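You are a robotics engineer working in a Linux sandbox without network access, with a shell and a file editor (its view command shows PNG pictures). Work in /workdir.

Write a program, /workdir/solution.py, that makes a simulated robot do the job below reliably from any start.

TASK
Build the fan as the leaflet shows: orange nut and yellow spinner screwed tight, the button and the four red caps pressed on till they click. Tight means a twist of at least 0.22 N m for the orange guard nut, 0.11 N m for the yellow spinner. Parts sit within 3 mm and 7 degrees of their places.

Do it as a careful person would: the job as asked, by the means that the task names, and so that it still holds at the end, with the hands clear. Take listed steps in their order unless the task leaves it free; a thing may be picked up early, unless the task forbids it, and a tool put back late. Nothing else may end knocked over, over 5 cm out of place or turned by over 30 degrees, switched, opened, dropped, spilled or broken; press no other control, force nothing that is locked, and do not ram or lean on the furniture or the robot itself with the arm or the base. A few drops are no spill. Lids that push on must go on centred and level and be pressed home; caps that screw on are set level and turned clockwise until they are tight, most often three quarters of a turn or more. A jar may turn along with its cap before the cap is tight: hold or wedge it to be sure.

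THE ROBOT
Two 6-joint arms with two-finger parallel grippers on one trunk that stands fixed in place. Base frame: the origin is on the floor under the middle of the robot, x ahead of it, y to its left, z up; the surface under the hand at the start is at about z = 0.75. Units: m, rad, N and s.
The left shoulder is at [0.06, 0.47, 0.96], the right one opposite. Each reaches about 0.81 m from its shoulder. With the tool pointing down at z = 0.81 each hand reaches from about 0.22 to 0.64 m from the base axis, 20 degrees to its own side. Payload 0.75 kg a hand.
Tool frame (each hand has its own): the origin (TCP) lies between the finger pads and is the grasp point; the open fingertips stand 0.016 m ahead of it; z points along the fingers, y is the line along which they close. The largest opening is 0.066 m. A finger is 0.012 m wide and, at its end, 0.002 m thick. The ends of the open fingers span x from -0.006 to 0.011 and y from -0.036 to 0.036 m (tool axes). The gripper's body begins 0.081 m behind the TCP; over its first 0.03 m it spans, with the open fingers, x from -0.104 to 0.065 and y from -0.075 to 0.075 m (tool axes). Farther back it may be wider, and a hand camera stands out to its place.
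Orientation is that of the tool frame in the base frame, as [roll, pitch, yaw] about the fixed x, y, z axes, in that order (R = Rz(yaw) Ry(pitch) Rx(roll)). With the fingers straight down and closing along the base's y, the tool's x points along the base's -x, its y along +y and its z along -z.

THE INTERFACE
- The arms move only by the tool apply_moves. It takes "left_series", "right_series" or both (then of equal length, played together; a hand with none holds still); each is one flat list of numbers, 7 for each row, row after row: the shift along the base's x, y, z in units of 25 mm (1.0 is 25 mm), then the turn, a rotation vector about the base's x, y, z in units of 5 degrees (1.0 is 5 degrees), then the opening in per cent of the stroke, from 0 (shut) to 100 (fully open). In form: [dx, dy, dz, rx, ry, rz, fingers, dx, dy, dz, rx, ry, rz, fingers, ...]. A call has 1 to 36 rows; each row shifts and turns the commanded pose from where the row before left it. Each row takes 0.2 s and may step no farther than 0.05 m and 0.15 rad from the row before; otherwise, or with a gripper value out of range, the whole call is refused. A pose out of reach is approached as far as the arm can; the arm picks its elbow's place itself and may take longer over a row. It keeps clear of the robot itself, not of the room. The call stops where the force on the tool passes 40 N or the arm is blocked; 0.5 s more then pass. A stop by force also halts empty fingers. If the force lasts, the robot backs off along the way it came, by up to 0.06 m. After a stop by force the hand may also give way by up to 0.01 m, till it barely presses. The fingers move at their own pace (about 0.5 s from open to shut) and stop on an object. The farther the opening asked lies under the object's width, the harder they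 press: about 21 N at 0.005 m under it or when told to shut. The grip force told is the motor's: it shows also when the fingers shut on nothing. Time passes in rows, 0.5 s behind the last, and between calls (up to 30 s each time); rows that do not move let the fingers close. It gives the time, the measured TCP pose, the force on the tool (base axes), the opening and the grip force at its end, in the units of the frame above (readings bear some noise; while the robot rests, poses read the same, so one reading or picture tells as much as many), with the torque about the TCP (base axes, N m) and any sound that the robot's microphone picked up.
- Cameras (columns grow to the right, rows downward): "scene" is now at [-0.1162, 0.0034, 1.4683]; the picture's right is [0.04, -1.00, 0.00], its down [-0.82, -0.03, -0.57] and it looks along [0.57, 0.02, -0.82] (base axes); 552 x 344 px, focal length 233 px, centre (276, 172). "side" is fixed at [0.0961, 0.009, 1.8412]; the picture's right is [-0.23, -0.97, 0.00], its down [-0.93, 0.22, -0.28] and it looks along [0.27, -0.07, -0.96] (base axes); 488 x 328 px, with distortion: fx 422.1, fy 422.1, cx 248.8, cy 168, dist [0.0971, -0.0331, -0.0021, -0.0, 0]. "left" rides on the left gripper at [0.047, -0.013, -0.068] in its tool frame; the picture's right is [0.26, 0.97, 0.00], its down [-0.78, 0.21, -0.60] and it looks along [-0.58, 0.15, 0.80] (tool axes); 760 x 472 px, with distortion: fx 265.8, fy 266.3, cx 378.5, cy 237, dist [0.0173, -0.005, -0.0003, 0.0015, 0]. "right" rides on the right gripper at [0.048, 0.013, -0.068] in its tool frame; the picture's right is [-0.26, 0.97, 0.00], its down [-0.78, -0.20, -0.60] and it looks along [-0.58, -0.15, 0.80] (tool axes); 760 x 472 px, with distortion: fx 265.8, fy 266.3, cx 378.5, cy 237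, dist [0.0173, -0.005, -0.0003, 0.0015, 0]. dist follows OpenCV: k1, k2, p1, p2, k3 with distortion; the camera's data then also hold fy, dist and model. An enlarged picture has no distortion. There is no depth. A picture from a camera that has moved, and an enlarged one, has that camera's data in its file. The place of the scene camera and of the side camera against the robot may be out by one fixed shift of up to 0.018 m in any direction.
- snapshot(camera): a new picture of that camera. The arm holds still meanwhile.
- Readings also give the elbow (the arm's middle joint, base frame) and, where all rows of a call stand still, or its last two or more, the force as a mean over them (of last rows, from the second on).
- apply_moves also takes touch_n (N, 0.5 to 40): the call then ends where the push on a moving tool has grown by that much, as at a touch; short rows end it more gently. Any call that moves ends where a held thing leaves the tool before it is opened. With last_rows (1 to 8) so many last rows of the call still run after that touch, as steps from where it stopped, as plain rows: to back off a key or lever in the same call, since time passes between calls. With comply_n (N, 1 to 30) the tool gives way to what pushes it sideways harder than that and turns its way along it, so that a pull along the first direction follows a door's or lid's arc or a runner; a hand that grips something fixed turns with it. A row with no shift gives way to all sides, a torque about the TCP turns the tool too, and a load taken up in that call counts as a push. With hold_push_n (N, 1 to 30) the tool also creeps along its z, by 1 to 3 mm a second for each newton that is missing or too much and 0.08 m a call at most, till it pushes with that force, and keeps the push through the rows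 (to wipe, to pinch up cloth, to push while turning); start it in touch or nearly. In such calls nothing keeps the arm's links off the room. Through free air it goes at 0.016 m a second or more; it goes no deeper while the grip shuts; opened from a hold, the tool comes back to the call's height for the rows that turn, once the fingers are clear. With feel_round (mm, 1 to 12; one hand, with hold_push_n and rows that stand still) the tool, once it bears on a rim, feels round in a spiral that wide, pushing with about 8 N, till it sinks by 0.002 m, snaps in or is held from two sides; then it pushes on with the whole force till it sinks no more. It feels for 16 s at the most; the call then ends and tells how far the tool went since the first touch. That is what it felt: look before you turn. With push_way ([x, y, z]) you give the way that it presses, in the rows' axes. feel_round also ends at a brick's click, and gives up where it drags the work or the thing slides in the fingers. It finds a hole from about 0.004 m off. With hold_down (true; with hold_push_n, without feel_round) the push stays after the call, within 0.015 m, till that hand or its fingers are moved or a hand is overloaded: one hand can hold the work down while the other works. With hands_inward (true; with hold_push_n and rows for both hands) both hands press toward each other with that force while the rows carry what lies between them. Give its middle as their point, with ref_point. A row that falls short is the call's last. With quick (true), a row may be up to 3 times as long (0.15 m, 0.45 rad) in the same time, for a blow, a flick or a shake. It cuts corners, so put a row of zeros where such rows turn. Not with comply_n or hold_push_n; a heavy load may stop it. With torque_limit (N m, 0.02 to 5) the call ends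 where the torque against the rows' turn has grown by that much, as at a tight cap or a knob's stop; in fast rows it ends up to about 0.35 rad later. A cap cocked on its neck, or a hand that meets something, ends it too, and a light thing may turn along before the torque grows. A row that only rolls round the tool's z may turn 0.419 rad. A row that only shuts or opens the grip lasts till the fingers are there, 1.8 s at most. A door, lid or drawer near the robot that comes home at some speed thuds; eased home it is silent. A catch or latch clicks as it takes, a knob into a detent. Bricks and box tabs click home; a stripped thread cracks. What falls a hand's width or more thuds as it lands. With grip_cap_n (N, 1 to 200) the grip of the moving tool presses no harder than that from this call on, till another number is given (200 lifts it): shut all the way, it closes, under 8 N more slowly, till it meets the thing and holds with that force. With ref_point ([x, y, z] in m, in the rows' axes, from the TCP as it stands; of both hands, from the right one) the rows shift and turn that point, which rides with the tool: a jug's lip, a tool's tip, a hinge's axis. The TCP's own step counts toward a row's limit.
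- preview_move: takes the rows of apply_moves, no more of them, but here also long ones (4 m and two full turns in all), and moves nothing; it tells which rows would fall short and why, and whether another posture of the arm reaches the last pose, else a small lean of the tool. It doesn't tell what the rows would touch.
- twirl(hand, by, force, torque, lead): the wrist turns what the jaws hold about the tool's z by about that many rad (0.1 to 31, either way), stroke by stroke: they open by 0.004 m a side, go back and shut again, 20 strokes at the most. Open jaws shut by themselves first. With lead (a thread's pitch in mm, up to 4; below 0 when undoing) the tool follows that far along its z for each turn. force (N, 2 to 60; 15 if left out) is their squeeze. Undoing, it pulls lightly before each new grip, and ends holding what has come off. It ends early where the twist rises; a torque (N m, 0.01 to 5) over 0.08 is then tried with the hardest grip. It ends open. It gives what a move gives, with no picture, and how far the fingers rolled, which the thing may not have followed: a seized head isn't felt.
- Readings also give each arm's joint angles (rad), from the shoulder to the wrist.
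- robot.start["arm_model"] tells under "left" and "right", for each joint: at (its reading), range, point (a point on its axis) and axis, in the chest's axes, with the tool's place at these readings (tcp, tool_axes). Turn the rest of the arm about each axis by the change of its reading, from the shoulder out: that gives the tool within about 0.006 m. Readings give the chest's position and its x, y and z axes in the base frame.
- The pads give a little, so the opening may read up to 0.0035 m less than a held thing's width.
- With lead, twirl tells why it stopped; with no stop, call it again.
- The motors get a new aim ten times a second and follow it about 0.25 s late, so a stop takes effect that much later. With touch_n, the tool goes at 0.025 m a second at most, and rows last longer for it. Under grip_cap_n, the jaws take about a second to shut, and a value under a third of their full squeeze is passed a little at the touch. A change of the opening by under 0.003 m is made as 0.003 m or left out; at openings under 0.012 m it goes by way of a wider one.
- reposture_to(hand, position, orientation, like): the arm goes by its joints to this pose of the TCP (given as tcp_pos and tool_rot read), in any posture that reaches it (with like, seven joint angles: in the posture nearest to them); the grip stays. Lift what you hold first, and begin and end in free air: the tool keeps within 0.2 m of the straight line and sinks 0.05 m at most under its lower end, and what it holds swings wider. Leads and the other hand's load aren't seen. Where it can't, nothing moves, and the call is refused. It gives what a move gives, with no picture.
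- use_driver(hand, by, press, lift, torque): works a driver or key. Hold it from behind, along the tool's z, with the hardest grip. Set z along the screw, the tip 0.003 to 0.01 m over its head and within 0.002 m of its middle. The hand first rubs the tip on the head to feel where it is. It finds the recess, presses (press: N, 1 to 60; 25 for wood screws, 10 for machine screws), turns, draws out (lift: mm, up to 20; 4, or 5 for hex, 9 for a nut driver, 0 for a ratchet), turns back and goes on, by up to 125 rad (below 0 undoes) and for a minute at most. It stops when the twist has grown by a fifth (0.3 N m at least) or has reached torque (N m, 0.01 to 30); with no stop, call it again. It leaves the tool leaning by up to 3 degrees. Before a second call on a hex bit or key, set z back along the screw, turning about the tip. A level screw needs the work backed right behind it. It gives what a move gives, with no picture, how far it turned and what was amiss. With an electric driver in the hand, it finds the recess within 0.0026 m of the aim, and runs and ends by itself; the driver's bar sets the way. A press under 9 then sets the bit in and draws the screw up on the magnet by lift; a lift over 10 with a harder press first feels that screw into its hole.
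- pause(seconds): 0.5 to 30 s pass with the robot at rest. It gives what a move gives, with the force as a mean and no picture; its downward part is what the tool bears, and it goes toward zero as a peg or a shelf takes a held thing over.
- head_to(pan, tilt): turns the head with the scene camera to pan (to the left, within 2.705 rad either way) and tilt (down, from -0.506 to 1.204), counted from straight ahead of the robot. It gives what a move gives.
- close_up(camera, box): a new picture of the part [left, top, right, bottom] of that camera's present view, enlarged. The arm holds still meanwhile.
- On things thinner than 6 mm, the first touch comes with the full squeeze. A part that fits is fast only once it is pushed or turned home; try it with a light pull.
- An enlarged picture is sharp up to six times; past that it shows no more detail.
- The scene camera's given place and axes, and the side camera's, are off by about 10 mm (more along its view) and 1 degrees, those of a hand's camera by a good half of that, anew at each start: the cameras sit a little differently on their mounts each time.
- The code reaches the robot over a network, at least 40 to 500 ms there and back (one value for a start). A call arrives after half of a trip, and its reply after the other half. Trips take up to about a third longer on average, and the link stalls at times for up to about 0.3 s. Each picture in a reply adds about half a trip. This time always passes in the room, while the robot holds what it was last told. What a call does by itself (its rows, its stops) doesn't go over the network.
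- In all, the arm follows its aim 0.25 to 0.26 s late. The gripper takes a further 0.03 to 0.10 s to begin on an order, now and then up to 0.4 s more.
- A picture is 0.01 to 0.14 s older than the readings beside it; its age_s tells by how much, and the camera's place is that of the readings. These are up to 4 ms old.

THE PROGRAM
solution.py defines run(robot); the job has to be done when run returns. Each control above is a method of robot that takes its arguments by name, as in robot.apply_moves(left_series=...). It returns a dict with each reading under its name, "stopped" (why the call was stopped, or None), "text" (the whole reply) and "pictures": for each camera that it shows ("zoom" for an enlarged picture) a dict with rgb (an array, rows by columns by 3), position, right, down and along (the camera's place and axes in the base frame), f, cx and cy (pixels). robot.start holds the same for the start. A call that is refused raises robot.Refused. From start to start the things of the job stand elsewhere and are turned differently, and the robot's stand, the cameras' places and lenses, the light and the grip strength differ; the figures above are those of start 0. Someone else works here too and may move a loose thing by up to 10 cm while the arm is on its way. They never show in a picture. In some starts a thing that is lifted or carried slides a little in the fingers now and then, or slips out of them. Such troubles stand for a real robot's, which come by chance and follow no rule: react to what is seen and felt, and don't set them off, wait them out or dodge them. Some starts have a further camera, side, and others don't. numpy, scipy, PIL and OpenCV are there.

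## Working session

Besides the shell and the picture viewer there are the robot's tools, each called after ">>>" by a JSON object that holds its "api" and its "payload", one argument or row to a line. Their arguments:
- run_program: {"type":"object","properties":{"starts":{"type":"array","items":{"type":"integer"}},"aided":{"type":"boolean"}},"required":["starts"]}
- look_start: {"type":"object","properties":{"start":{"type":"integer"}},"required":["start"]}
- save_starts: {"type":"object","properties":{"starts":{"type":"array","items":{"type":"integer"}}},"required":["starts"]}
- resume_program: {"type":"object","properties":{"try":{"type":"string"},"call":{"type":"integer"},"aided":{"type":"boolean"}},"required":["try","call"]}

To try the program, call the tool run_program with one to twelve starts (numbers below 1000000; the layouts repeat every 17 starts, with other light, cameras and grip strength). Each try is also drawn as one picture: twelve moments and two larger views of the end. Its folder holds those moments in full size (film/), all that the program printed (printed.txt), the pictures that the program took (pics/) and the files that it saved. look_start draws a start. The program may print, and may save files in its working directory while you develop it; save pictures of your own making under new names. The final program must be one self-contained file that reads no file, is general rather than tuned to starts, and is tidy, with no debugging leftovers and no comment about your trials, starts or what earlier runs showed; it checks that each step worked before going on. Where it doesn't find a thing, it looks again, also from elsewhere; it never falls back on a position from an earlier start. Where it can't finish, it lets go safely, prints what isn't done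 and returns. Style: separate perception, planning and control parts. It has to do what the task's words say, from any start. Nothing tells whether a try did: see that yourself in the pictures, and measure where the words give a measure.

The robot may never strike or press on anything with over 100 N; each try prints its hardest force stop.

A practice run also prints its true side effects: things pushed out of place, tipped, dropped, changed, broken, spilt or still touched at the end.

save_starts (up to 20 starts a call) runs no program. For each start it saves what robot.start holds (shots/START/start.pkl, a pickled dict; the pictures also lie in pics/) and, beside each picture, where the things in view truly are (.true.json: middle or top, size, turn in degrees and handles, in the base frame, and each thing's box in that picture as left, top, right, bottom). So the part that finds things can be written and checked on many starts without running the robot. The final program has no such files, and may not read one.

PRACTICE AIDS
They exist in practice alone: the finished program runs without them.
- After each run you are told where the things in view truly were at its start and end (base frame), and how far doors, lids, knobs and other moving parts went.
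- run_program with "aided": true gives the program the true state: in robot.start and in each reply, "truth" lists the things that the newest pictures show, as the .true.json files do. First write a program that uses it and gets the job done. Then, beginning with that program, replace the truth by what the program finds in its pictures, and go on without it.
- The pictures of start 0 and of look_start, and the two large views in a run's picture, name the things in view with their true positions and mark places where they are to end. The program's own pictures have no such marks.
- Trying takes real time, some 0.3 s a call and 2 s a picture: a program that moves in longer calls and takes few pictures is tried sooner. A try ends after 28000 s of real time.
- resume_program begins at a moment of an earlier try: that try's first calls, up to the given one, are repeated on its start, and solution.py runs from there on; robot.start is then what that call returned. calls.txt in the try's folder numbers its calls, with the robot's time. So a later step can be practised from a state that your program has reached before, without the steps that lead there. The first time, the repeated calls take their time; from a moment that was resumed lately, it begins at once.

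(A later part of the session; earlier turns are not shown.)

```bash
cd /workdir; cat src/k_arm.py src/l_crew.py
```

```text
# ======================================================================================
# Control: the arms
# ======================================================================================

READING_NOISE = np.repeat([0.07 * MM, 1.2e-3], 3)
JOINT_NOISE = 0.5e-3
ROW_UNITS = np.repeat([25 * MM, 5 * DEG], 3)
ROW_TIME, MOST_ROWS = 0.2, 36
FULL_GRIP, SOFT_GRIP = 200, 5.5


class Setback(Exception):
    """Something did not go as planned; the caller may look again and retry."""


class Link:
    """Passes calls to the robot, keeps its newest readings and counts the clicks that it hears."""

    def __init__(self, robot):
        self.robot, self.readings, self.clicks = robot, robot.start, 0

    def call(self, name, **arguments):
        try:
            reply = getattr(self.robot, name)(**arguments)
        except self.robot.Refused as refusal:
            raise Setback(f"{name} was refused: {refusal}") from None
        if "left_tcp_pos" in reply:
            self.readings = reply
        self.clicks += any(sound in str(reply.get("heard")) for sound in ("snap", "click"))
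        return reply


class Arm:
    """Moves one hand. Poses given to it and by it are true ones: the readings with their errors taken out."""

    def __init__(self, link, side):
        self.link, self.side = link, side
        self.chain = Chain(link.readings, side)
        self.lens = Lens(inverse(self.read_tool()) @ View(link.readings["pictures"][side]).told, self.chain)
        self.fingers = self.opening
        self.lose_aim()

    def reading(self, name):
        return self.link.readings[f"{self.side}_{name}"]

    def read_tool(self):
        return pose(self.reading("tcp_pos"), Rotation.from_euler("xyz", self.reading("tool_rot")).as_matrix())

    def read_angles(self):
        """The joint readings, made finer by the tool's readings."""
        coarse = self.chain.signs * np.array(self.reading("joint angles"))[Chain.MOVING]
        slope = self.chain.jacobian(coarse) / READING_NOISE[:, None]
        miss = difference(self.read_tool(), self.chain.forward(coarse)) / READING_NOISE
        return coarse + np.linalg.solve(slope.T @ slope + np.eye(6) / JOINT_NOISE ** 2, slope.T @ miss)

    @property
    def angles(self):
        return self.read_angles() + self.lens.errors[6:]

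    @property
    def tool(self):
        return self.chain.forward(self.angles)

    @property
    def opening(self):
        return self.reading("opening")

    @property
    def twist(self):
        """The torque against a clockwise turn of the hand, with the wrist's friction in it."""
        return -float(self.read_tool()[:3, 2] @ self.reading("torque"))

    def lose_aim(self):
        """Falls back on an estimate of the aimed pose, which the robot has set by itself."""
        self.lead = np.zeros(6)         # how far each joint's aim is ahead to overcome friction
        self.sag = self.chain.sag(self.angles)
        self.aim, self.aim_known = self.chain.forward(self.read_angles() + self.sag), False

    def learn_aim(self):
        """Sets the aimed pose outright, so that it is known exactly. The hand has to be in free air."""
        if not self.aim_known:
            self.link.call("reposture_to", hand=self.side, position=self.aim[:3, 3].tolist(),
                           orientation=Rotation.from_matrix(self.aim[:3, :3]).as_euler("xyz").tolist(),
                           like=list(self.reading("joint angles")))
            self.aim_known = True

    def play(self, steps, **options):
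        percent = float(np.clip(100 * self.fingers / FULL_OPENING, 0, 100))
        series = [float(x) for step in steps for x in (*(step / ROW_UNITS), percent)]
        return self.link.call("apply_moves", **{self.side + "_series": series}, **options)

    def send(self, steps, **options):
        """Plays steps of the aimed pose, one to a row."""
        reply = self.play(steps, **options)
        for step in steps:
            self.aim = nudged(self.aim, step)
        stopped = reply["stopped"] or ("out of reach" if "out of reach" in reply["text"] else None)
        if stopped:
            self.lose_aim()
            raise Setback(f"the {self.side} arm stopped: {stopped}")

    def push(self, force, seconds=1.6, **options):
        """Goes straight down until the hand bears on something with a force."""
        self.play([np.zeros(6)] * round(seconds / ROW_TIME), hold_push_n=force, push_way=(-UP).tolist(), **options)
        self.lose_aim()

    def feel_in(self, force, radius=4 * MM):
        """Goes down onto a rim, feels round for the way in and then pushes on with a force."""
        self.push(force, 2 * ROW_TIME, feel_round=radius / MM)

    def shift_aim(self, step):
        count = int(np.ceil(max(length(step[:3]) / 0.01, length(step[3:]) / 0.05, 1e-3)))
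        self.send([step / count] * count)

    def take_up(self, change, angles):
        slack = self.chain.slack(angles)
        self.lead = np.clip(self.lead + change, -slack, slack)

    def follow(self, path):
        """Runs through joint angles, one set to a row, leading each joint by its friction."""
        for first in range(0, len(path), MOST_ROWS):
            previous, aims = self.angles, [self.chain.solve(self.aim)]
            self.sag = aims[0] - self.read_angles() - self.lead
            for angles in path[first:first + MOST_ROWS]:
                self.take_up(4 * (angles - previous), angles)
                self.sag = self.sag + self.chain.sag(angles) - self.chain.sag(previous)
                aims.append(angles - self.lens.errors[6:] + self.sag + self.lead)
                previous = angles
            poses = [self.chain.forward(aim) for aim in aims]
            self.send([difference(b, a) for a, b in zip(poses, poses[1:])])

    def move(self, target, speed=0.5):
        self.follow(line(self.chain, self.angles, target, speed))

    def roll(self, angle):
        """Turns the last joint alone."""
        count = int(np.ceil(abs(angle) / 0.4))
        self.send([np.r_[0, 0, 0, self.aim[:3, 2] * angle / count]] * count)

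    def nudge(self, step):
        """Shifts the aimed pose by a small step, whatever the hand has reached."""
        before = self.angles
        asked = self.chain.solve(nudged(self.tool, step)) - before
        self.shift_aim(step)
        self.take_up(asked - (self.angles - before), before)

    def miss(self, target, point=np.zeros(3)):
        """How far a point that rides with the tool is from where a target pose would have it."""
        return apply(target, point) - apply(self.tool, point)

    def creep(self, target, point=np.zeros(3), way=-UP, press=10 * MM):
        """Steps along a way to a pose, keeping a point that rides with the tool on its line.

        It ends early where the hand has fallen behind its aim by press. Gives the distance that is left.
        """
        behind = 0.0
        while True:
            tool, miss = self.tool, self.miss(target, point)
            here, left = apply(tool, point), miss @ way
            if left < 0.8 * MM or behind > press:
                return left
            forward = np.clip(0.6 * left, 1.2 * MM, 4 * MM)
            turn = difference(target, tool)[3:]
            turn = 0.5 * turn * (np.abs(turn) > np.array([0.5, 0.5, 0.15]) * DEG)
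            self.nudge(np.r_[forward * way + 0.6 * (miss - left * way) - np.cross(turn, here - tool[:3, 3]), turn])
            behind = max(0.0, behind + forward - (apply(self.tool, point) - here) @ way)

    def approach(self, target, point=np.zeros(3), way=-UP):
        """Comes to a pose along a way, the last part of it in small steps. Gives the distance that is left."""
        for distance in (36 * MM, 12 * MM):
            if self.miss(target, point) @ way > distance + 6 * MM:
                self.move(shifted(target, -distance * way))
        return self.creep(target, point, way)

    def shuffle(self, axes, reach=6 * MM):
        """Works the aim to and fro along two level axes, so that a part that rests on an edge drops into place."""
        beats = [1, 1, -1, -1, -1, -1, 1, 1]
        self.send([np.r_[axes[:3, k] * beat * reach / 2, 0, 0, 0] for k in (0, 1, 0) for beat in beats])

    def ease(self):
        """Takes the push and the lead off the joints, so that the hand rests where it is."""
        self.lead = np.zeros(6)
        self.shift_aim(difference(self.chain.forward(self.read_angles() + self.sag), self.aim))

    def open_to(self, opening):
        self.fingers = opening
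        self.send([np.zeros(6)] * 2)

    def shut(self, force=FULL_GRIP):
        self.fingers = 0.0
        self.send([np.zeros(6)] * 2, grip_cap_n=force)

    def holds(self, kind):
        return -5 * MM < self.opening - GRIPS[kind].width < 3 * MM and self.opening > 1 * MM

# ======================================================================================
# Control: looking about
# ======================================================================================

HEAD_TILT = 0.96
PARKED = {"left": pose([0.28, 0.5, 1.04], facing(0)), "right": pose([0.28, -0.5, 1.04], facing(0))}
# Views of a landmark: the hand's heading against the arm's, its lean, how far short it stops, and its height.
FOOT_VIEWS = [(0, 0, 0.12, 0.99), (1.3, 0, 0.12, 0.99), (-1.3, 0, 0.12, 0.99), (0, 0.5, 0.14, 0.98)]
GUARD_VIEWS = [(0, 0.4, 0.18, 0.92), (1.3, 0, 0.1, 0.92), (2.5, 0, 0.1, 0.92), (-1.3, 0, 0.1, 0.92),
               (-2.5, 0, 0.1, 0.92)]
SWEEP_VIEWS = [(0, 0.25, 0.14, 1.0), (1.2, 0.1, 0.1, 1.0), (-1.2, 0.1, 0.1, 1.0)]


def viewpoint(chain, point, turn, tilt, short, height):
    yaw = heading(point - chain.shoulder) + turn
    return chain.drawn_in(pose(np.r_[(point - short * level(yaw))[:2], height], facing(yaw, tilt)), 15 * MM)


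def around(kind, place, margin=12 * MM):
    """Points that frame a part in a picture."""
    outline = circle(kind.radius + margin, 8)
    return apply(place, np.vstack([np.c_[outline, np.full(8, z)] for z in (-margin, kind.height + margin)]))


class Crew:
    """The arms and cameras, and what they have found out about the work place."""

    def __init__(self, robot):
        self.link = Link(robot)
        self.arms = {side: Arm(self.link, side) for side in PARKED}
        self.chains = {side: arm.chain for side, arm in self.arms.items()}
        self.scene = self.world = None

    def shoot(self, camera, lens, subjects=(), opening=None):
        """A wide view, and an enlarged one of each set of points."""
        shot = lens.shot([View(self.link.call("snapshot", camera=camera)["pictures"][camera], lens.gains)], opening)
        for points in subjects:
            box = shot.views[0].box_around(apply(inverse(shot.camera), points))
            if box[2] - box[0] < 0.8 * shot.views[0].size[0]:
                shot.views.append(View(self.link.call("close_up", camera=camera, box=box)["pictures"]["zoom"], lens.gains))
        return shot

    def look(self, arm, *subjects):
        return self.shoot(arm.side, arm.lens, subjects, arm.opening)

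    def overview(self, board):
        """The whole board as the head sees it, enlarged in three tiles."""
        tile = np.array(list(itertools.product((-0.2, 0.25), (-0.19, 0.19), (0, 0.06))))
        return self.shoot("scene", self.scene, [apply(board, tile + [0, y, 0]) for y in (0.33, -0.33, 0)])

    def travel(self, arm, target, opening=None, load=None):
        """Takes a hand through free air, while the other one keeps out of the way."""
        for other in self.arms.values():
            if other is not arm and target is not PARKED[arm.side]:
                self.park(other)
        path = plan_route(arm.chain, arm.angles, target, Obstacles(self.world), max(arm.opening, opening or 0), load,
                          1.0 if load is None else 0.7)
        if path is None:
            raise Setback(f"the {arm.side} hand finds no free way")
        arm.fingers = arm.fingers if opening is None else opening
        arm.follow(path)
        arm.learn_aim()

    def park(self, arm):
        if length(arm.miss(PARKED[arm.side])) > 50 * MM:
            self.travel(arm, PARKED[arm.side])

    def try_viewpoint(self, arm, target):
        """Takes an open hand to a viewpoint, if that can be reached safely."""
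        if not np.isfinite(arm.chain.strain(target)):
            return False
        if Obstacles(self.world).room(arm.chain, target, FULL_OPENING) < 20 * MM:
            return False
        self.travel(arm, target, FULL_OPENING)
        return True

    def bring_eye_to(self, point, axis=None):
        """Takes a hand to where its camera has a point before it from close by, and gives that arm."""
        side, tool = plan_viewpoint(self.chains, self.world, point, axis)
        if side is None:
            raise Setback("no hand can be brought to have a close look")
        self.travel(self.arms[side], tool, FULL_OPENING)
        return self.arms[side]

    def eye_on(self, point):
        """An arm whose camera has a point before it from close by; one is taken there if need be."""
        for arm in self.arms.values():
            ahead = apply(inverse(arm.tool @ arm.lens.mount), point)
            if length(ahead) < 0.24 and angle_between(ahead, UP) < 50 * DEG:
                return arm
        return self.bring_eye_to(point)

    def begin(self):
        """Clears the head's view, finds the board and the large parts and learns the errors of cameras and joints."""
        for arm in self.arms.values():
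            arm.learn_aim()
            arm.fingers = FULL_OPENING
            arm.follow(arc(arm.chain, arm.angles, PARKED[arm.side], 1.0))
        for tilt in (HEAD_TILT, HEAD_TILT - 0.1, HEAD_TILT + 0.1):
            shot = self.first_look(tilt)
            if self.world:
                break
        else:
            raise Setback("the board or the fan's foot is nowhere to be seen")
        landmarks = self.world.parts
        sightings = [sight_landmark(self.scene, shot, part, self.world.without(part).loose, 6 * MM) for part in landmarks]
        for arm in self.arms.values():
            self.calibrate_arm(arm, sightings)

    def first_look(self, tilt):
        self.link.call("head_to", pan=0.0, tilt=tilt)
        wide = View(self.link.call("snapshot", camera="scene")["pictures"]["scene"])
        self.scene = Lens(wide.told)
        self.scene.gains = white_balance(self.scene.shot([wide]), WORK_PLACE, (0.08, 0.25))
        shot = self.shoot("scene", self.scene)
        board = find_board(shot)
        if board is not None:
            shot = self.overview(board)
            feet = search(shot, FOOT, board[:3, 3], BOARD_HALF)
            if feet and feet[0][0] > LEAST_SCORE[FOOT]:
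                self.world = World(board, Part(FOOT, feet[0][1]), [])
                find_missing(shot, self.world, (REAR, PROPELLER, FRONT), 0.3)
        return shot

    def calibrate_arm(self, arm, sightings):
        """Looks at the large parts from several postures, and at the fingers."""
        world, lens = self.world, arm.lens
        lenses = [self.scene] + [other.lens for other in self.arms.values()]
        guard = min(world.loose or [world.foot],
                    key=lambda part: length(part.place[:3, 3] - arm.chain.shoulder) + (part.kind is PROPELLER))
        views = [(world.foot, view) for view in FOOT_VIEWS] + [(guard, view) for view in GUARD_VIEWS]
        fingers = marks = 0
        for landmark, view in views:
            if not self.try_viewpoint(arm, viewpoint(arm.chain, landmark.place[:3, 3], *view)):
                continue
            if not marks:
                lens.gains = lens.gains * white_balance(self.look(arm), world.board[:3, 3], BOARD_HALF - 0.04, world.parts)
            shot = self.look(arm)
            found = [sight_fingers(lens, shot.views[0], arm.opening, fingers < 2)]
            found += [sight_landmark(lens, shot, part, [other for other in world.parts if other is not part],
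                                     80 * MM if marks < 2 else 10 * MM if marks < 4 else 5 * MM) for part in world.parts]
            fingers, marks = fingers + bool(found[0]), marks + any(found[1:])
            sightings += found
            calibrate(lenses, [sighting for sighting in sightings if sighting])
        arm.open_to(30 * MM)
        tips = self.look(arm, apply(arm.tool, level_grid(np.zeros(3), (0.03, 0.03), 0.03).reshape(-1, 3)))
        sightings.append(sight_fingers(lens, tips.views[-1], arm.opening, False))
        calibrate(lenses, [sighting for sighting in sightings if sighting])
        if marks < 3 or not fingers:
            raise Setback(f"the {arm.side} hand's camera does not show the parts and the fingers well enough")

    def survey(self):
        """Finds the board, the fan and the loose parts afresh, from the head and then from the hands."""
        world = self.world
        for arm in self.arms.values():
            self.park(arm)
        shot = self.overview(world.board)
        board = find_board(shot)
        world.board = world.board if board is None else board
        world.loose = [part for part in world.loose if still_there(shot, world, part)]
        fan_found = track_fan(shot, world, 4 * MM) or track_fan(shot, world, 130 * MM)
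        find_missing(shot, world, dict.fromkeys(missing_kinds(world)))
        for view, y in itertools.product(SWEEP_VIEWS, (-0.3, -0.1, 0.1, 0.3)):
            if fan_found and not missing_kinds(world):
                return
            arm = self.arms["left" if y > 0 else "right"]
            if self.try_viewpoint(arm, viewpoint(arm.chain, apply(world.board, [0, y, 0]), *view)):
                shot = self.look(arm)
                fan_found = fan_found or track_fan(shot, world, 130 * MM)
                find_missing(shot, world, dict.fromkeys(missing_kinds(world)))
        if not fan_found:
            raise Setback("the fan is nowhere to be seen")
```

```bash
cd /workdir; cat src/a_geometry.py src/c_shapes.py src/d_world.py
```

```text
"""Builds the desk fan as its leaflet shows.

The file has four parts: geometry and part shapes, perception, planning and control.
Lengths are in metres and angles in radians; a pose is a 4 x 4 matrix.
"""
import functools
import itertools
from dataclasses import dataclass, field, replace

import cv2
import numpy as np
from scipy import fft
from scipy.spatial import cKDTree
from scipy.spatial.transform import Rotation

# ======================================================================================
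# Geometry
# ======================================================================================

MM = 1e-3
DEG = np.pi / 180
UP = np.array([0.0, 0.0, 1.0])


def unit(v):
    v = np.asarray(v, float)
    return v / np.maximum(np.linalg.norm(v, axis=-1, keepdims=True), 1e-12)


def length(v):
    return float(np.linalg.norm(v))


def wrap(angle, period=2 * np.pi):
    return (angle + period / 2) % period - period / 2


def shortfall(value, ample):
    """By what share a value falls short of an ample one."""
    return np.maximum(0, 1 - value / ample)


def heading(v):
    return float(np.arctan2(v[1], v[0]))


def level(angle):
    """The horizontal unit vector with this heading."""
    return np.array([np.cos(angle), np.sin(angle), 0.0])


def rot(vector):
    return cv2.Rodrigues(np.asarray(vector, float))[0]


def rotvec(matrix):
    return Rotation.from_matrix(matrix[:3, :3]).as_rotvec()


def rot_y(angle):
    return rot([0, angle, 0])


def rot_z(angle):
    return rot(UP * angle)


def rot_between(a, b):
    """The smallest rotation that takes the direction a to the direction b."""
    axis = np.cross(a, b)
    if length(axis) < 1e-9:
        axis = np.cross(a, [0.6, 0.8, 0])
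    return rot(unit(axis) * angle_between(a, b))


def angle_between(a, b):
    return float(np.arctan2(length(np.cross(a, b)), np.dot(a, b)))


def pose(position=(0, 0, 0), rotation=None):
    t = np.eye(4)
    t[:3, 3] = position
    if rotation is not None:
        t[:3, :3] = rotation
    return t


def inverse(t):
    return pose(-t[:3, :3].T @ t[:3, 3], t[:3, :3].T)


def squared(t):
    """The pose with the rounding errors taken out of its rotation."""
    return pose(t[:3, 3], rot(rotvec(t)))


def apply(t, points):
    return np.asarray(points) @ t[:3, :3].T + t[:3, 3]


def nudged(t, step):
    """The pose shifted by step[:3] and turned about its own origin by step[3:], in the outer frame."""
    return pose(t[:3, 3] + step[:3], rot(step[3:]) @ t[:3, :3])


def shifted(t, shift):
    return pose(shift) @ t


def lifted(t, height):
    return shifted(t, height * UP)


def backed(t, distance):
    """The pose drawn back along its own z."""
    return t @ pose(-distance * UP)


def turns_about_z(angles):
    return np.array([pose(rotation=rot_z(angle)) for angle in angles])


def difference(a, b):
    """The step that nudges the pose b to the pose a."""
    return np.r_[a[:3, 3] - b[:3, 3], rotvec(a[:3, :3] @ b[:3, :3].T)]


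def tilt_of(t):
    return angle_between(t[:3, 2], UP)


def righted(t):
    """The pose with its z turned straight up."""
    return pose(t[:3, 3], rot_between(t[:3, 2], UP) @ t[:3, :3])
# Every part's own frame has its origin in the middle of its underside and z up its axis.
# The foot's origin lies under the shaft, with x towards the toe.
PIN_ANGLES = np.pi / 4 + np.arange(4) * np.pi / 2
PIN_CIRCLE = 99 * MM
PEG = np.array([100, 0, 20]) * MM
TABLE_TOP, BOARD_TOP = 0.750, 0.757
BOARD_HALF = np.array([0.155, 0.4])
WORK_PLACE = np.array([0.5, 0.0, BOARD_TOP])        # the middle of the space ahead that both arms reach


def on_pin_circle(angle):
    return pose(level(angle) * PIN_CIRCLE, rot_z(angle))


def shaft_mesh():
    """The threaded boss and the shaft on top of the motor."""
    return Mesh(lathe([(13.5, 97.3), (13.5, 112.5), (5.9, 112.5), (5.9, 117), (2.95, 117), (2.95, 155), (2, 156),
                       (0, 156)], [CREAM] * 2 + [STEEL] * 5, 24))


def foot_mesh():
    plate = np.array([(125.1, 0), (124.7, 17.9), (119.5, 31.4), (109.3, 41.4), (96.1, 46.4), (40.1, 55.3), (-8, 62.6),
                      (-21.6, 61.2), (-37.2, 55.8), (-51.7, 44.3), (-61.7, 28.2), (-65.2, 12.8), (-65.7, 0),
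                      (-65.6, -29.8), (-57.6, -49.5), (-40.5, -62.2), (-22.1, -64.4), (-8.1, -62.2), (40, -54.4),
                      (96, -45.8), (109.2, -41.2), (119.5, -31.3), (124.6, -17.9)])
    inset = plate + 1.5 * unit(np.roll(plate, -1, 0) - np.roll(plate, 1, 0))[:, ::-1] * [-1, 1]
    key = square(14.8, 8)[1::2]
    lofts = [prism([(inset, 2.2), (plate, 5.2), (plate, 18.2), (inset, 20.7)], CREAM),
             lathe([(0, 30), (28, 30), (36.1, 42), (36.1, 93), (34.1, 95), (0, 95)], CREAM),
             prism([(key, 95), (key, 97.3)], DARK),
             *shaft_mesh().lofts,
             lathe([(2.9, 20), (2.9, 29.3), (2.3, 29.9), (0, 29.9)], DARK, 16, pose(PEG * [1, 1, 0]))]
    bracket = np.vstack([circle(15.7, 16)[:9], [(-19, -43), (19, -43)]])
    for angle in (0, np.pi):
        place = pose(63 * MM * UP, rot_z(angle) @ rot([np.pi / 2, 0, 0]))
        lofts.append(prism([(bracket, 37.5), (bracket, 43.6)], CREAM, place))
        lofts.append(lathe([(8.75, 43.6), (8.75, 49.4), (7.2, 50.9), (0, 50.9)], GREEN, 24, place))
    return Mesh(*lofts)


def rear_guard_mesh():
    hole, hub = square(15.55, 48), circle(37.05, 48)
    lug = np.vstack([np.roll(circle(8.9, 24), 6, 0)[:13], [(-13, 8.9), (-13, -8.9)]])
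    lofts = [lathe(ring(82.95, 88, 33.8, 42.1), GREEN, 96),
             loft([(hole, 0), (hub, 0), (hub, 3.1), (hole, 3.1), (hole, 0)], GREEN)]
    for angle in PIN_ANGLES:
        lofts.append(prism([(lug, 37.4), (lug, 42)], GREEN, on_pin_circle(angle)))
        lofts.append(lathe([(2.95, 42), (2.95, 54.2), (2.35, 54.8), (0, 54.8)], GREEN, 16, on_pin_circle(angle)))
    return Mesh(*lofts)


def front_guard_mesh():
    bridge = np.array([(-14, -6.1), (-6, -6.1), (-6, 6.1), (-14, 6.1)])
    lofts = [lathe(ring(83.05, 88, 0, 6), GREEN, 96),
             lathe([(0, 41), (20, 41), (20, 53.5), (18, 55.8), (13.1, 55.8), (0, 56)], [GREEN] * 4 + [CREAM])]
    for angle in PIN_ANGLES:
        lofts.append(lathe(ring(3.65, 9, 0, 3.9), GREEN, 24, on_pin_circle(angle)))
        lofts.append(prism([(bridge, 0), (bridge, 3.9)], GREEN, on_pin_circle(angle)))
    return Mesh(*lofts)


def propeller_mesh():
    blade = np.array([(13.4, -5.3, 5.7), (39.9, -17.9, 4.1), (47.5, -20.6, 3.9), (55, -20.7, 4), (62.3, -16.9, 4.7),
                      (68.2, -8.3, 6), (71.3, 4.5, 7.8), (70.4, 18.4, 9.8), (63.9, 32.9, 12.1), (54.4, 42.1, 14.2),
                      (46.4, 44.8, 15.4), (39, 42, 16.6), (27.5, 21.3, 15.7), (21.1, 13.4, 15), (11.3, 4.8, 14.4)])
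    sections = [(blade[:, :2], blade[:, 2] - 0.6), (blade[:, :2], blade[:, 2])]
    return Mesh(lathe(ring(3.35, 16.1, 0, 28), BLUE),
                *(prism(sections, BLUE, pose(rotation=rot_z(k * np.pi / 2))) for k in range(4)))


def knob_mesh(radius, shoulder, crown, height, paint):
    """A round cap with a bevelled top and a blind hole underneath; the crown is (radius, height)."""
    return Mesh(lathe([(0, 1), (3.3, 1), (3.3, 0), (radius, 0), (radius, shoulder), crown, (0, height)],
                      [HIDDEN] * 2 + [paint] * 4))


def finger_mesh(opening):
    """Both fingers in the tool frame. Only their slim ends are modelled closely enough to be fitted."""
    sections = [(-70, -24, 26, 9, 52), (-38, -21, 24, 5, 46), (-24, -16, 16.4, 3.9, 19.7), (16, -1.4, 8.6, -0.1, 1.6)]
    lofts = []
    for side in (1, -1):
        outlines = [((np.array([(x1, y0), (x1, y1), (x0, y1), (x0, y0)]) + [0, opening / MM / 2]) * [1, side], z)
                    for z, x0, x1, y0, y1 in sections]
        lofts.append(prism([(outline[::side], z) for outline, z in outlines], [HIDDEN] * 3 + [FINGER] * 2))
    return Mesh(*lofts)


def cloud_of(*meshes, spacing=4 * MM):
    """Points spread over the surfaces of meshes."""
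    points = []
    for quad in (mesh.points[face] for mesh in meshes for face in mesh.faces):
        sides = np.linalg.norm(quad - np.roll(quad, 1, 0), axis=1)
        u, v = (np.linspace(0, 1, int(span / spacing) + 2)[:, None] for span in (sides[1::2].max(), sides[::2].max()))
        near, far = quad[0] + u * (quad[1] - quad[0]), quad[3] + u * (quad[2] - quad[3])
        points.append((near + v[:, None] * (far - near)).reshape(-1, 3))
    points = np.vstack(points)
    return points[np.unique(np.floor(points / spacing), axis=0, return_index=True)[1]]


class Kind:
    """One kind of part. The cage is the profile of a guard's wires, which are too thin to be fitted."""

    def __init__(self, name, mesh, paint, period=0.0, cage=None):
        self.name, self.mesh, self.paint, self.cage = name, mesh, paint, cage
        self.period = period        # the turn about its axis after which it looks the same; 0 for round parts
        self.radius = np.linalg.norm(mesh.points[:, :2], axis=1).max()
        self.height = mesh.points[:, 2].max()

    def cloud(self):
        return cloud_of(self.mesh, *([Mesh(lathe(self.cage, HIDDEN))] if self.cage else []))


FOOT = Kind("foot", foot_mesh(), CREAM, 2 * np.pi)
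REAR = Kind("rear guard", rear_guard_mesh(), GREEN, np.pi / 2, [(37, 2), (62, 4), (76, 11), (84, 22), (86, 34)])
FRONT = Kind("front guard", front_guard_mesh(), GREEN, np.pi / 2, [(86, 6), (84, 18), (76, 30), (60, 39), (20, 43)])
PROPELLER = Kind("propeller", propeller_mesh(), BLUE, np.pi / 2)
NUT = Kind("nut", Mesh(lathe([(14, 0), (23.85, 0), (23.85, 13.2), (22.5, 14.1), (14, 14.1), (14, 0)], ORANGE, 48)),
           ORANGE)
SPINNER = Kind("spinner", knob_mesh(13.47, 16.2, (10.75, 19.7), 21, YELLOW), YELLOW)
BUTTON = Kind("button", knob_mesh(10.95, 14.7, (10.2, 16.5), 17, DARK), DARK)
CAP = Kind("cap", knob_mesh(7.98, 15.85, (7.25, 17.45), 18, RED), RED)

GUARDS = Kind("guards", joined((REAR.mesh, pose()), (FRONT.mesh, pose(42.1 * MM * UP))), GREEN, np.pi / 2)
SMALL = (NUT, SPINNER, BUTTON, CAP)

# ======================================================================================
# The leaflet's steps, and what is known of the work place
# ======================================================================================


@dataclass(eq=False)
class Step:
    """One part to be fitted. The heights are those of its underside above its home."""
    kind: Kind
    home: np.ndarray        # its pose in the foot's frame
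    over: float             # where it is clear of everything below it
    entry: float            # where it meets what it goes on
    rest: float = 0.0       # where it comes to rest unless it is pressed or screwed on
    push: float = 4.0       # the force to set it on with
    twist: float = 0.0      # the torque to tighten it with, with a margin over what the task asks
    clicks: bool = False


STEPS = [Step(BUTTON, pose(PEG + 2 * MM * UP), 8 * MM, 8 * MM, 3 * MM, 14, clicks=True),
         Step(REAR, pose(95 * MM * UP), 61 * MM, 17.5 * MM),
         Step(NUT, pose(98.1 * MM * UP), 57.9 * MM, 14.4 * MM, 5.4 * MM, twist=0.38),
         Step(PROPELLER, pose(117 * MM * UP), 39 * MM, 39 * MM),
         Step(SPINNER, pose(145 * MM * UP), 11 * MM, 11 * MM, 5.5 * MM, twist=0.24),
         Step(FRONT, pose(137.1 * MM * UP), 30 * MM, 12.7 * MM),
         *(Step(CAP, lifted(on_pin_circle(angle), 141 * MM), 8.8 * MM, 8.8 * MM, 3 * MM, 10, clicks=True)
           for angle in PIN_ANGLES)]


@dataclass(eq=False)
class Part:
    kind: Kind
    place: np.ndarray
    inspected: bool = False     # whether a hand's camera has seen how it rests


@dataclass
class World:
    board: np.ndarray
    foot: Part
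    loose: list                                     # the parts that lie about; one in a hand is not among them
    fitted: dict = field(default_factory=dict)      # the part on the fan for each step, in the order of fitting

    @property
    def fan(self):
        return [self.foot, *self.fitted.values()]

    @property
    def parts(self):
        return self.fan + self.loose

    @property
    def steps_left(self):
        return [step for step in STEPS if step not in self.fitted]

    def on_fan(self, kind):
        return next((part for part in self.fan if part.kind is kind), None)

    def steps_for(self, kind):
        """The steps that a part may be used for: the one whose turn it is, else all that are left of its kind."""
        left = self.steps_left
        return left[:1] if left[0].kind is kind else [step for step in left if step.kind is kind]

    def seat(self, step):
        """A step's home in the base frame. The rear guard has play, so what goes on its pins is reckoned from it."""
        if step.kind in (FRONT, CAP):
            return self.on_fan(REAR).place @ inverse(STEPS[1].home) @ step.home
        return self.foot.place @ step.home

    def cloud(self):
        return np.vstack([apply(part.place, part.kind.cloud) for part in self.parts])

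    def forget(self, part):
        self.loose = [other for other in self.loose if other is not part]

    def fit(self, part, step):
        self.forget(part)
        self.fitted[step] = part

    def centre_under_guard(self):
        """Reckons the foot from the rear guard on it, which shows far better."""
        guard = self.on_fan(REAR)
        place = guard.place
        self.move_fan(place @ inverse(self.seat(STEPS[1])))
        guard.place = place

    def move_fan(self, motion):
        for part in self.fan:
            part.place = squared(motion @ part.place)

    def beyond_board(self, points):
        """How far points lie outside the board's edge; negative on the board."""
        return (np.abs(apply(inverse(self.board), points)[..., :2]) - BOARD_HALF).max(-1)

    def floor(self, points):
        return np.where(self.beyond_board(points) < 0, BOARD_TOP, TABLE_TOP)

    def is_astray(self, part):
        """Whether a loose part rests on another one."""
        leans = part.kind not in SMALL and tilt_of(part.place) > 8 * DEG
        return leans or apply(part.place, part.kind.mesh.points)[:, 2].min() > BOARD_TOP + 5 * MM

    def copy(self):
        return World(self.board, replace(self.foot), [replace(part) for part in self.loose],
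                     {step: replace(part) for step, part in self.fitted.items()})

    def without(self, *parts):
        return World(self.board, self.foot, [part for part in self.loose if part not in parts], self.fitted)

    def up_to(self, step):
        """The world without a fitted step's part."""
        return World(self.board, self.foot, self.loose, {s: part for s, part in self.fitted.items() if s is not step})

    def before(self, step, foot_place):
        """The world as it will be when a step's turn has come, with the foot at a given place."""
        earlier = STEPS[:STEPS.index(step)]
        loose = [part for part in self.loose if part.kind is step.kind or all(part.kind is not s.kind for s in earlier)]
        return World(self.board, Part(FOOT, foot_place), loose, {s: Part(s.kind, foot_place @ s.home) for s in earlier})
```

```bash
cd /workdir; cat src/e_vision.py src/f_search.py
```

```text
# ======================================================================================
# Perception: pictures, paints and the fitting of shapes to edges
# ======================================================================================

MAT_COLOUR = np.array([85.0, 95.0, 103.0])
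RIBBED = (ORANGE, YELLOW)       # the paints of the parts that have fine ribs, which their shapes leave out


class View:
    """A picture as a pinhole camera took it. Camera axes: x right, y down, z along the view."""

    def __init__(self, picture, gains=1.0):
        self.f, self.centre = picture["f"], np.array([picture["cx"], picture["cy"]]) - 0.5
        rgb = picture["rgb"]
        if "dist" in picture:
            lens = np.array([[self.f, 0, self.centre[0]], [0, picture["fy"], self.centre[1]], [0, 0, 1]])
            pinhole = lens.copy()
            pinhole[1, 1] = self.f
            maps = cv2.initUndistortRectifyMap(lens, np.asarray(picture["dist"], float), None, pinhole,
                                               rgb.shape[1::-1], cv2.CV_32F)
            rgb = cv2.remap(rgb, *maps, cv2.INTER_CUBIC, borderMode=cv2.BORDER_REPLICATE)
        self.rgb = (rgb * gains).astype(np.float32)
        self.size = np.array(rgb.shape[1::-1])
        axes = np.stack([picture["right"], picture["down"], picture["along"]], 1)
        self.told = pose(picture["position"], Rotation.from_matrix(axes).as_matrix())

    def project(self, points):
        return points[..., :2] / np.maximum(points[..., 2:], 1e-4) * self.f + self.centre

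    def rays(self, pixels):
        flat = (np.asarray(pixels, float) - self.centre) / self.f
        return np.concatenate([flat, np.ones_like(flat[..., :1])], -1)

    def inside(self, pixels, margin=0):
        return ((pixels >= margin) & (pixels <= self.size - 1 - margin)).all(-1)

    def box_around(self, points):
        """The box, shaped like the picture, that holds these points; no smaller than is worth enlarging."""
        pixels = self.project(points)
        low, high = pixels.min(0), pixels.max(0)
        half = np.clip(((high - low) / self.size).max(), 1 / 6, 0.99) * self.size / 2
        middle = np.clip((low + high) / 2, half, self.size - half)
        return [int(x) for x in (*(middle - half), *(middle + half))]

    def colours(self, pixels):
        """The colours at a two-dimensional array of pixels."""
        return cv2.remap(self.rgb, pixels.astype(np.float32), None, cv2.INTER_LINEAR,
                         borderMode=cv2.BORDER_REPLICATE)


def likeness(rgb, paint):
    """How much white-balanced colours look like a paint, from 0 to 1."""
    logs = np.log(rgb + 10)
    u, v = logs[..., 0] - logs[..., 1], logs[..., 2] - logs[..., 1]
    if paint == GREEN:
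        score = np.minimum((-u - 0.08) / 0.35, (0.04 - v) / 0.2)
    elif paint == BLUE:
        score = np.minimum((-u - 0.18) / 0.3, (v + 0.08) / 0.12)
    elif paint == RED:
        score = np.minimum((u - 0.28) / 0.4, (v + 0.6) / 0.25)
    elif paint == ORANGE:
        score = np.minimum((u - 0.3) / 0.17, (-v - 0.35) / 0.3)
    elif paint == YELLOW:
        score = np.minimum((-v - 0.45) / 0.35, (0.48 - u) / 0.12)
    elif paint == WOOD:
        score = np.minimum((u - 0.08) / 0.12, (-v - 0.15) / 0.15)
    elif paint == CREAM:
        light = rgb.mean(-1)
        score = np.maximum((light - 110) / 60, np.minimum((u - v + 0.1) / 0.18, (light - 40) / 30))
        score = np.minimum(score, (0.36 - np.hypot(u - 0.03, v + 0.05)) / 0.12)
    else:
        score = np.minimum((92 - rgb.max(-1)) / 45, (0.45 - np.hypot(u, v)) / 0.2)
    return np.clip(score, 0, 1)


def first_hits(rays, bodies):
    """The depth and paint of what each ray meets first among (mesh, pose in the camera) bodies."""
    depth, paint = np.full(len(rays), np.inf), np.full(len(rays), BACKDROP)
    rays32 = rays.astype(np.float32)
    for mesh, place in bodies:
        eye = inverse(place)[:3, 3]
        facing = np.flatnonzero(np.sum((eye - mesh.centres) * mesh.normals, 1) > 0)
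        quads = apply(place, mesh.points)[mesh.faces[facing]]
        walls = unit(np.cross(quads, np.roll(quads, -1, 1))).astype(np.float32)
        within = rays32 @ walls[:, 0].T <= 1e-6
        for k in (1, 2, 3):
            within &= rays32 @ walls[:, k].T <= 1e-6
        r, q = np.nonzero(within)
        normals = mesh.normals[facing[q]] @ place[:3, :3].T
        reach = np.sum(normals * quads[q, 0], 1) / np.minimum(np.sum(normals * rays[r], 1), -1e-9)
        reach[reach <= 0] = np.inf
        np.minimum.at(depth, r, reach)
        nearest = np.isfinite(reach) & (reach == depth[r])
        paint[r[nearest]] = mesh.paints[facing[q[nearest]]]
    return depth, paint


@dataclass
class Outline:
    """Points on the visible paint borders of a shape in one view."""
    view: View
    edges: np.ndarray       # the mesh edge of each point, running with the shape on its left
    along: np.ndarray       # where on that edge, from 0 to 1
    inner: np.ndarray       # the paint on the shape's side
    outer: np.ndarray       # the paint beyond

    def locate(self, mesh, place):
        """The points in the camera frame, their pixels and the outward normals in the picture."""
        start, end = (apply(place, mesh.points[self.edges[:, k]]) for k in (0, 1))
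        points = start + self.along[:, None] * (end - start)
        pixels = self.view.project(points)
        way = unit(self.view.project(points + 1e-4 * unit(end - start)) - pixels)
        return points, pixels, np.stack([-way[:, 1], way[:, 0]], 1)

    def only(self, keep):
        return Outline(self.view, self.edges[keep], self.along[keep], self.inner[keep], self.outer[keep])


def outline_of(view, mesh, place, others=(), most=500, gap=2.0):
    """Samples the borders of a shape that should show in a view, given the other bodies there."""
    eye = inverse(place)[:3, 3]
    facing = np.sum((eye - mesh.centres) * mesh.normals, 1) > 0
    edges = np.vstack([mesh.edges, mesh.edges[:, [1, 0, 3, 2]]])
    left, right = mesh.paints[edges[:, 2]], mesh.paints[edges[:, 3]]
    edges = edges[facing[edges[:, 2]] & (left != HIDDEN) & (~facing[edges[:, 3]] | (left < right))]
    ends = apply(place, mesh.points)[edges[:, :2]]
    pixels = view.project(ends)
    near = (ends[..., 2].min(1) > 0.01) & (pixels.max(1) > 0).all(1) & (pixels.min(1) < view.size).all(1)
    edges, spans = edges[near], np.linalg.norm(pixels[near, 1] - pixels[near, 0], axis=1)
    total = np.r_[0, np.cumsum(spans)]
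    marks = np.arange(0.5, total[-1], max(2.0, total[-1] / most))
    which = np.searchsorted(total, marks, side="right") - 1
    inner = mesh.paints[edges[which, 2]]
    outline = Outline(view, edges[which], (marks - total[which]) / spans[which], inner, inner)
    points, pixels, normals = outline.locate(mesh, place)
    probes = np.vstack([pixels - 0.3 * normals, pixels + gap * normals])
    depth, paint = (a.reshape(2, -1) for a in first_hits(view.rays(probes), [(mesh, place), *others]))
    outline.outer = paint[1]
    clear = (depth[1] > points[:, 2] - 2 * MM) & (paint[0] == inner)
    clear &= ~(np.isin(inner, (STEEL, CREAM)) & np.isin(paint[1], (STEEL, CREAM)) | (inner == STEEL) & (paint[1] == BACKDROP))
    return outline.only(clear & (paint[1] != inner) & (paint[1] < FINGER) & view.inside(pixels, 3))


def find_edges(outline, pixels, normals, reach):
    """Searches across an outline; gives each edge's offset in pixels and how clear it is."""
    steps = np.arange(-reach - 5, reach + 6)
    line = pixels[:, None] + steps[None, :, None] * normals[:, None]
    side = (normals[:, ::-1] * [1, -1])[:, None]
    rgb = sum(outline.view.colours(line + k * side) for k in (-1.2, 0, 1.2)) / 3
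    belongs = np.zeros(rgb.shape[:2])
    for inner, outer in set(zip(outline.inner, outline.outer)):
        rows = (outline.inner == inner) & (outline.outer == outer)
        if inner in (DARK, FINGER) and outer in (BACKDROP, CREAM):
            belongs[rows] = -np.log(rgb[rows].max(-1) + 10) / 0.5
        elif inner in (CREAM, STEEL) and outer != BACKDROP:
            belongs[rows] = 1 - likeness(rgb[rows], outer)
        else:
            belongs[rows] = likeness(rgb[rows], inner)
    mean = (belongs[:, :-1] + belongs[:, 1:]) / 2
    fall = np.minimum(mean[:, 2:-7] - mean[:, 7:-2], 1) * outline.view.inside(line[:, 5:-5], 3)
    change = np.linalg.norm(rgb[:, 2:] - rgb[:, :-2], axis=2)
    near = steps[5:-5] / (reach + 1)
    best = np.argmax(fall * (1 - 0.5 * near ** 2) * np.sqrt(change[:, 4:-4]), 1)
    rows = np.arange(len(best))[:, None]
    window = best[:, None] + 5 + np.arange(-3, 4)
    contrast = rgb[rows[:, 0], window[:, -1]] - rgb[rows[:, 0], window[:, 0]]
    slope = np.einsum("nkc,nc->nk", rgb[rows, window + 1] - rgb[rows, window - 1], unit(contrast))
    slope = np.maximum(slope - 0.3 * slope.max(1, keepdims=True), 0) + 1e-6
    offset = np.sum(slope * steps[window], 1) / slope.sum(1)
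    return offset, np.clip((fall[rows[:, 0], best] - 0.2) / 0.4, 0, 1)


@dataclass
class Fit:
    """A shape's pose, and how well the pictures bear it out."""
    place: np.ndarray
    cover: np.ndarray       # the covariance of a step that nudges the pose
    share: float            # the share of the expected outline that was found in place
    count: int              # the number of outline points found in place

    def moved(self, frame):
        """The same fit in another frame, given the pose of its present frame in that one."""
        turn = np.kron(np.eye(2), frame[:3, :3])
        return Fit(frame @ self.place, turn @ self.cover @ turn.T, self.share, self.count)


def spread(shift, turn, axes=np.eye(3)):
    """A pose covariance from the standard deviations along and about axes, one for each or one for all."""
    roots = np.kron(np.eye(2), axes) * np.r_[np.ones(3) * shift, np.ones(3) * turn]
    return roots @ roots.T


def edge_terms(outline, mesh, place, targets):
    """How far an outline lies from its edges, the slope of that, and its noise, all in pixels."""
    points, pixels, normals = outline.locate(mesh, place)
    scale = outline.view.f / points[:, 2]
    way = np.c_[normals, -np.sum(normals * points[:, :2], 1) / points[:, 2]] * scale[:, None]
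    slope = np.c_[way, np.cross(points - place[:3, 3], way)]
    roughness = np.where(np.isin(outline.inner, RIBBED), 0.2 * MM, 0.07 * MM)
    return np.sum((targets - pixels) * normals, 1), slope, np.hypot(0.35, roughness * scale)


def fit_shape(views, mesh, guess, cover, others=(), reach=4 * MM, start=None):
    """Fits a shape to the edges in views taken from one place; the guess and its covariance are the prior.

    A seventh unknown lets all edges lie a little outside or inside the outline, so that size says little of range.
    """
    prior, place = np.eye(7), guess if start is None else start
    prior[:6, :6] = np.linalg.inv(cover)
    normal, swell, share, count = prior, 0.0, 0.0, 0
    reaches = [reach, reach] + [reach / 2 ** k for k in range(1, 6) if reach / 2 ** k > 0.6 * MM] + [0.6 * MM] * 2
    for reach in reaches:
        found = []
        for view in views:
            outline = outline_of(view, mesh, place, others)
            if len(outline.edges) > 5:
                points, pixels, normals = outline.locate(mesh, place)
                span = int(np.clip(reach * view.f / np.median(points[:, 2]), 2, 70))
                offset, clear = find_edges(outline, pixels, normals, span)
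                found.append((outline, pixels + offset[:, None] * normals, clear, np.full(len(clear), span)))
        if not found:
            return Fit(place, cover, 0.0, 0)
        clear, spans = (np.concatenate([f[k] for f in found]) for k in (2, 3))
        for narrowing in (1.0, 0.6, 0.35, 0.2, 0.2):
            terms = [edge_terms(outline, mesh, place, targets) for outline, targets, _, _ in found]
            miss, slope, noise = (np.concatenate(t) for t in zip(*terms))
            miss, slope = miss - swell * noise, np.c_[slope, noise]
            width = np.maximum(1.5 * noise, spans * narrowing * 0.5)
            weight = clear / (1 + (miss / width) ** 2) ** 2 / noise ** 2 * min(1, 120 / len(miss))
            normal = slope.T @ (slope * weight[:, None]) + prior
            step = np.linalg.solve(normal, slope.T @ (weight * miss) + prior @ np.r_[difference(guess, place), -swell])
            place, swell = nudged(place, step[:6]), swell + step[6]
        good = (clear > 0.3) & (np.abs(miss) < 3 * noise)
        share, count = float(good.mean()), int(good.sum())
    return Fit(place, np.linalg.inv(normal)[:6, :6], share, count)


# ======================================================================================
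# Perception: searching pictures for parts
# ======================================================================================

CELL = 2.5 * MM             # the grid on which pictures are laid out as seen from above


@dataclass
class Shot:
    """Views taken from one place, the finer ones last."""
    views: list
    camera: np.ndarray      # the camera's pose in the base frame
    tool: np.ndarray        # the pose of the hand that carries the camera
    fingers: list           # that hand's (mesh, pose in the camera) bodies

    def colours(self, points):
        """The colours at a two-dimensional array of points, and whether each point is in sight."""
        points = apply(inverse(self.camera), points)
        rgb, seen = np.zeros(points.shape, np.float32), np.zeros(points.shape[:2], bool)
        for view in self.views:
            pixels = view.project(points)
            inside = view.inside(pixels) & (points[..., 2] > 0)
            rgb[inside], seen = view.colours(pixels)[inside], seen | inside
        if self.fingers:
            rays = np.ones((*points[::3, ::3].shape[:2], 3))
            rays[..., :2] = points[::3, ::3, :2] / np.maximum(points[::3, ::3, 2:], 1e-4)
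            hidden = np.isfinite(first_hits(rays.reshape(-1, 3), self.fingers)[0]).reshape(rays.shape[:2])
            seen &= np.kron(hidden, np.ones((3, 3)))[:seen.shape[0], :seen.shape[1]] == 0
        return rgb, seen

    def bodies(self, parts):
        """What may hide a thing: the fingers and these parts."""
        return self.fingers + [(part.kind.mesh, inverse(self.camera) @ part.place) for part in parts]


def level_grid(centre, half, cell=CELL):
    """A level grid of points around a centre; rows run along y and columns along x."""
    x, y = (cell * np.arange(-int(h / cell), int(h / cell) + 1) for h in half)
    return np.stack([*np.meshgrid(x, y), np.zeros((len(y), len(x)))], -1) + centre


def balanced(wanted, unwanted, strictness=1):
    return (wanted / wanted.sum() - strictness * unwanted / unwanted.sum()).astype(np.float32)


@functools.cache
def stencil_of(kind):
    """A part from above as (height, weights) layers: positive on its paint and negative around it."""
    mesh, middle = kind.mesh, int(kind.radius / CELL) + 6
    top = np.full((2 * middle + 1,) * 2, -1.0, np.float32)
    fine = cv2.resize(top, None, fx=5, fy=5)
    for face in np.argsort(mesh.centres[:, 2]):
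        if mesh.normals[face, 2] > 0.3:
            corners = (mesh.points[mesh.faces[face], :2] / CELL + middle) * 5 + 2
            height = mesh.centres[face, 2] if mesh.paints[face] == kind.paint else -1.0
            cv2.fillPoly(fine, [np.round(corners).astype(np.int32)], height)
    top = fine[2::5, 2::5]
    near, far = (cv2.dilate(top, cv2.getStructuringElement(cv2.MORPH_ELLIPSE, (size, size))) for size in (5, 11))
    weights = balanced(top >= 0, (near < 0) & (far >= 0), 2 if kind.paint == DARK else 1)
    heights = np.where(top >= 0, top, far)
    layers = np.where(weights != 0, np.floor(heights / (30 * MM)), -1)
    return [(float(np.median(heights[layers == k])), weights * (layers == k)) for k in np.unique(layers) if k >= 0]


def best_places(shot, stencil, paint, yaws, centre, half, cell=CELL):
    """Where a stencil matches a shot best, as (score, pose) pairs with the best first."""
    border = len(stencil[0][1]) // 2
    grid = level_grid(centre, np.add(half, (border + 0.5) * cell), cell)
    maps = []
    for height, _ in stencil:
        rgb, seen = shot.colours(grid + height * UP)
        if paint == DARK and seen.any():
            rgb *= max(1.0, MAT_COLOUR.max() / (np.median(rgb[seen].max(-1)) + 1))
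        maps.append((likeness(rgb, paint) * seen).astype(np.float32))
    scores = []
    for yaw in yaws:
        turn = cv2.getRotationMatrix2D((border, border), -yaw / DEG, 1)
        scores.append(sum(cv2.matchTemplate(picture, cv2.warpAffine(weights, turn, weights.shape), cv2.TM_CCORR)
                          for picture, (_, weights) in zip(maps, stencil)))
    best, which = np.max(scores, 0), np.argmax(scores, 0)
    rows, columns = np.nonzero((best == cv2.dilate(best, np.ones((7, 7)))) & (best > 0.1))
    found = [(float(best[r, c]), pose(grid[r + border, c + border], rot_z(yaws[which[r, c]])))
             for r, c in zip(rows, columns)]
    return sorted(found, key=lambda pair: -pair[0])


def search(shot, kind, centre, half, yaws=None):
    """The places in a level rectangle where an upright part seems to stand."""
    if yaws is None:
        yaws = np.arange(0, kind.period, 8 * MM / kind.radius) if kind.period else [0.0]
    return best_places(shot, stencil_of(kind), kind.paint, yaws, centre, half)


def find_board(shot):
    """The board's pose: a rectangle with no bare wood in it and bare wood all round it."""
    cell, band = 5 * MM, 30 * MM
    outside = (np.abs(level_grid(np.zeros(3), [BOARD_HALF[1] + 3 * band] * 2, cell)[..., :2]) - BOARD_HALF).max(-1)
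    weights = balanced((outside > 0) & (outside < band), (outside <= 0) & (outside > -band))
    found = best_places(shot, [(0.0, weights)], WOOD, np.arange(-16, 16.5) * DEG, WORK_PLACE, (0.2, 0.3), cell)
    return found[0][1] if found and found[0][0] > 0.3 else None


def white_balance(shot, centre, half, parts=()):
    """The gains that give the bare mat in a level rectangle its true colour."""
    grid = level_grid(centre, half, 2 * CELL)
    rgb, bare = shot.colours(grid)
    for part in parts:
        bare &= np.linalg.norm(grid[..., :2] - part.place[:2, 3], axis=-1) > part.kind.radius + 20 * MM
    return MAT_COLOUR / np.median(rgb[bare], 0) if bare.sum() > 100 else np.ones(3)


def measure_with(shot, kind, guess, others, cover, reach):
    """Fits a part near a guess that has this covariance. All is in the base frame."""
    near = [part for part in others if length((part.place - guess)[:3, 3]) < part.kind.radius + kind.radius + 0.12]
    prior = Fit(guess, cover, 0.0, 0).moved(inverse(shot.camera))
    return fit_shape(shot.views, kind.mesh, prior.place, prior.cover, shot.bodies(near), reach).moved(shot.camera)


def measure(shot, kind, guess, others, shift, turn, reach=4 * MM, axes=np.eye(3)):
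    """Fits a part near a guess that is good to a shift and a turn in these axes."""
    return measure_with(shot, kind, guess, others, spread(shift, turn, axes), reach)
```

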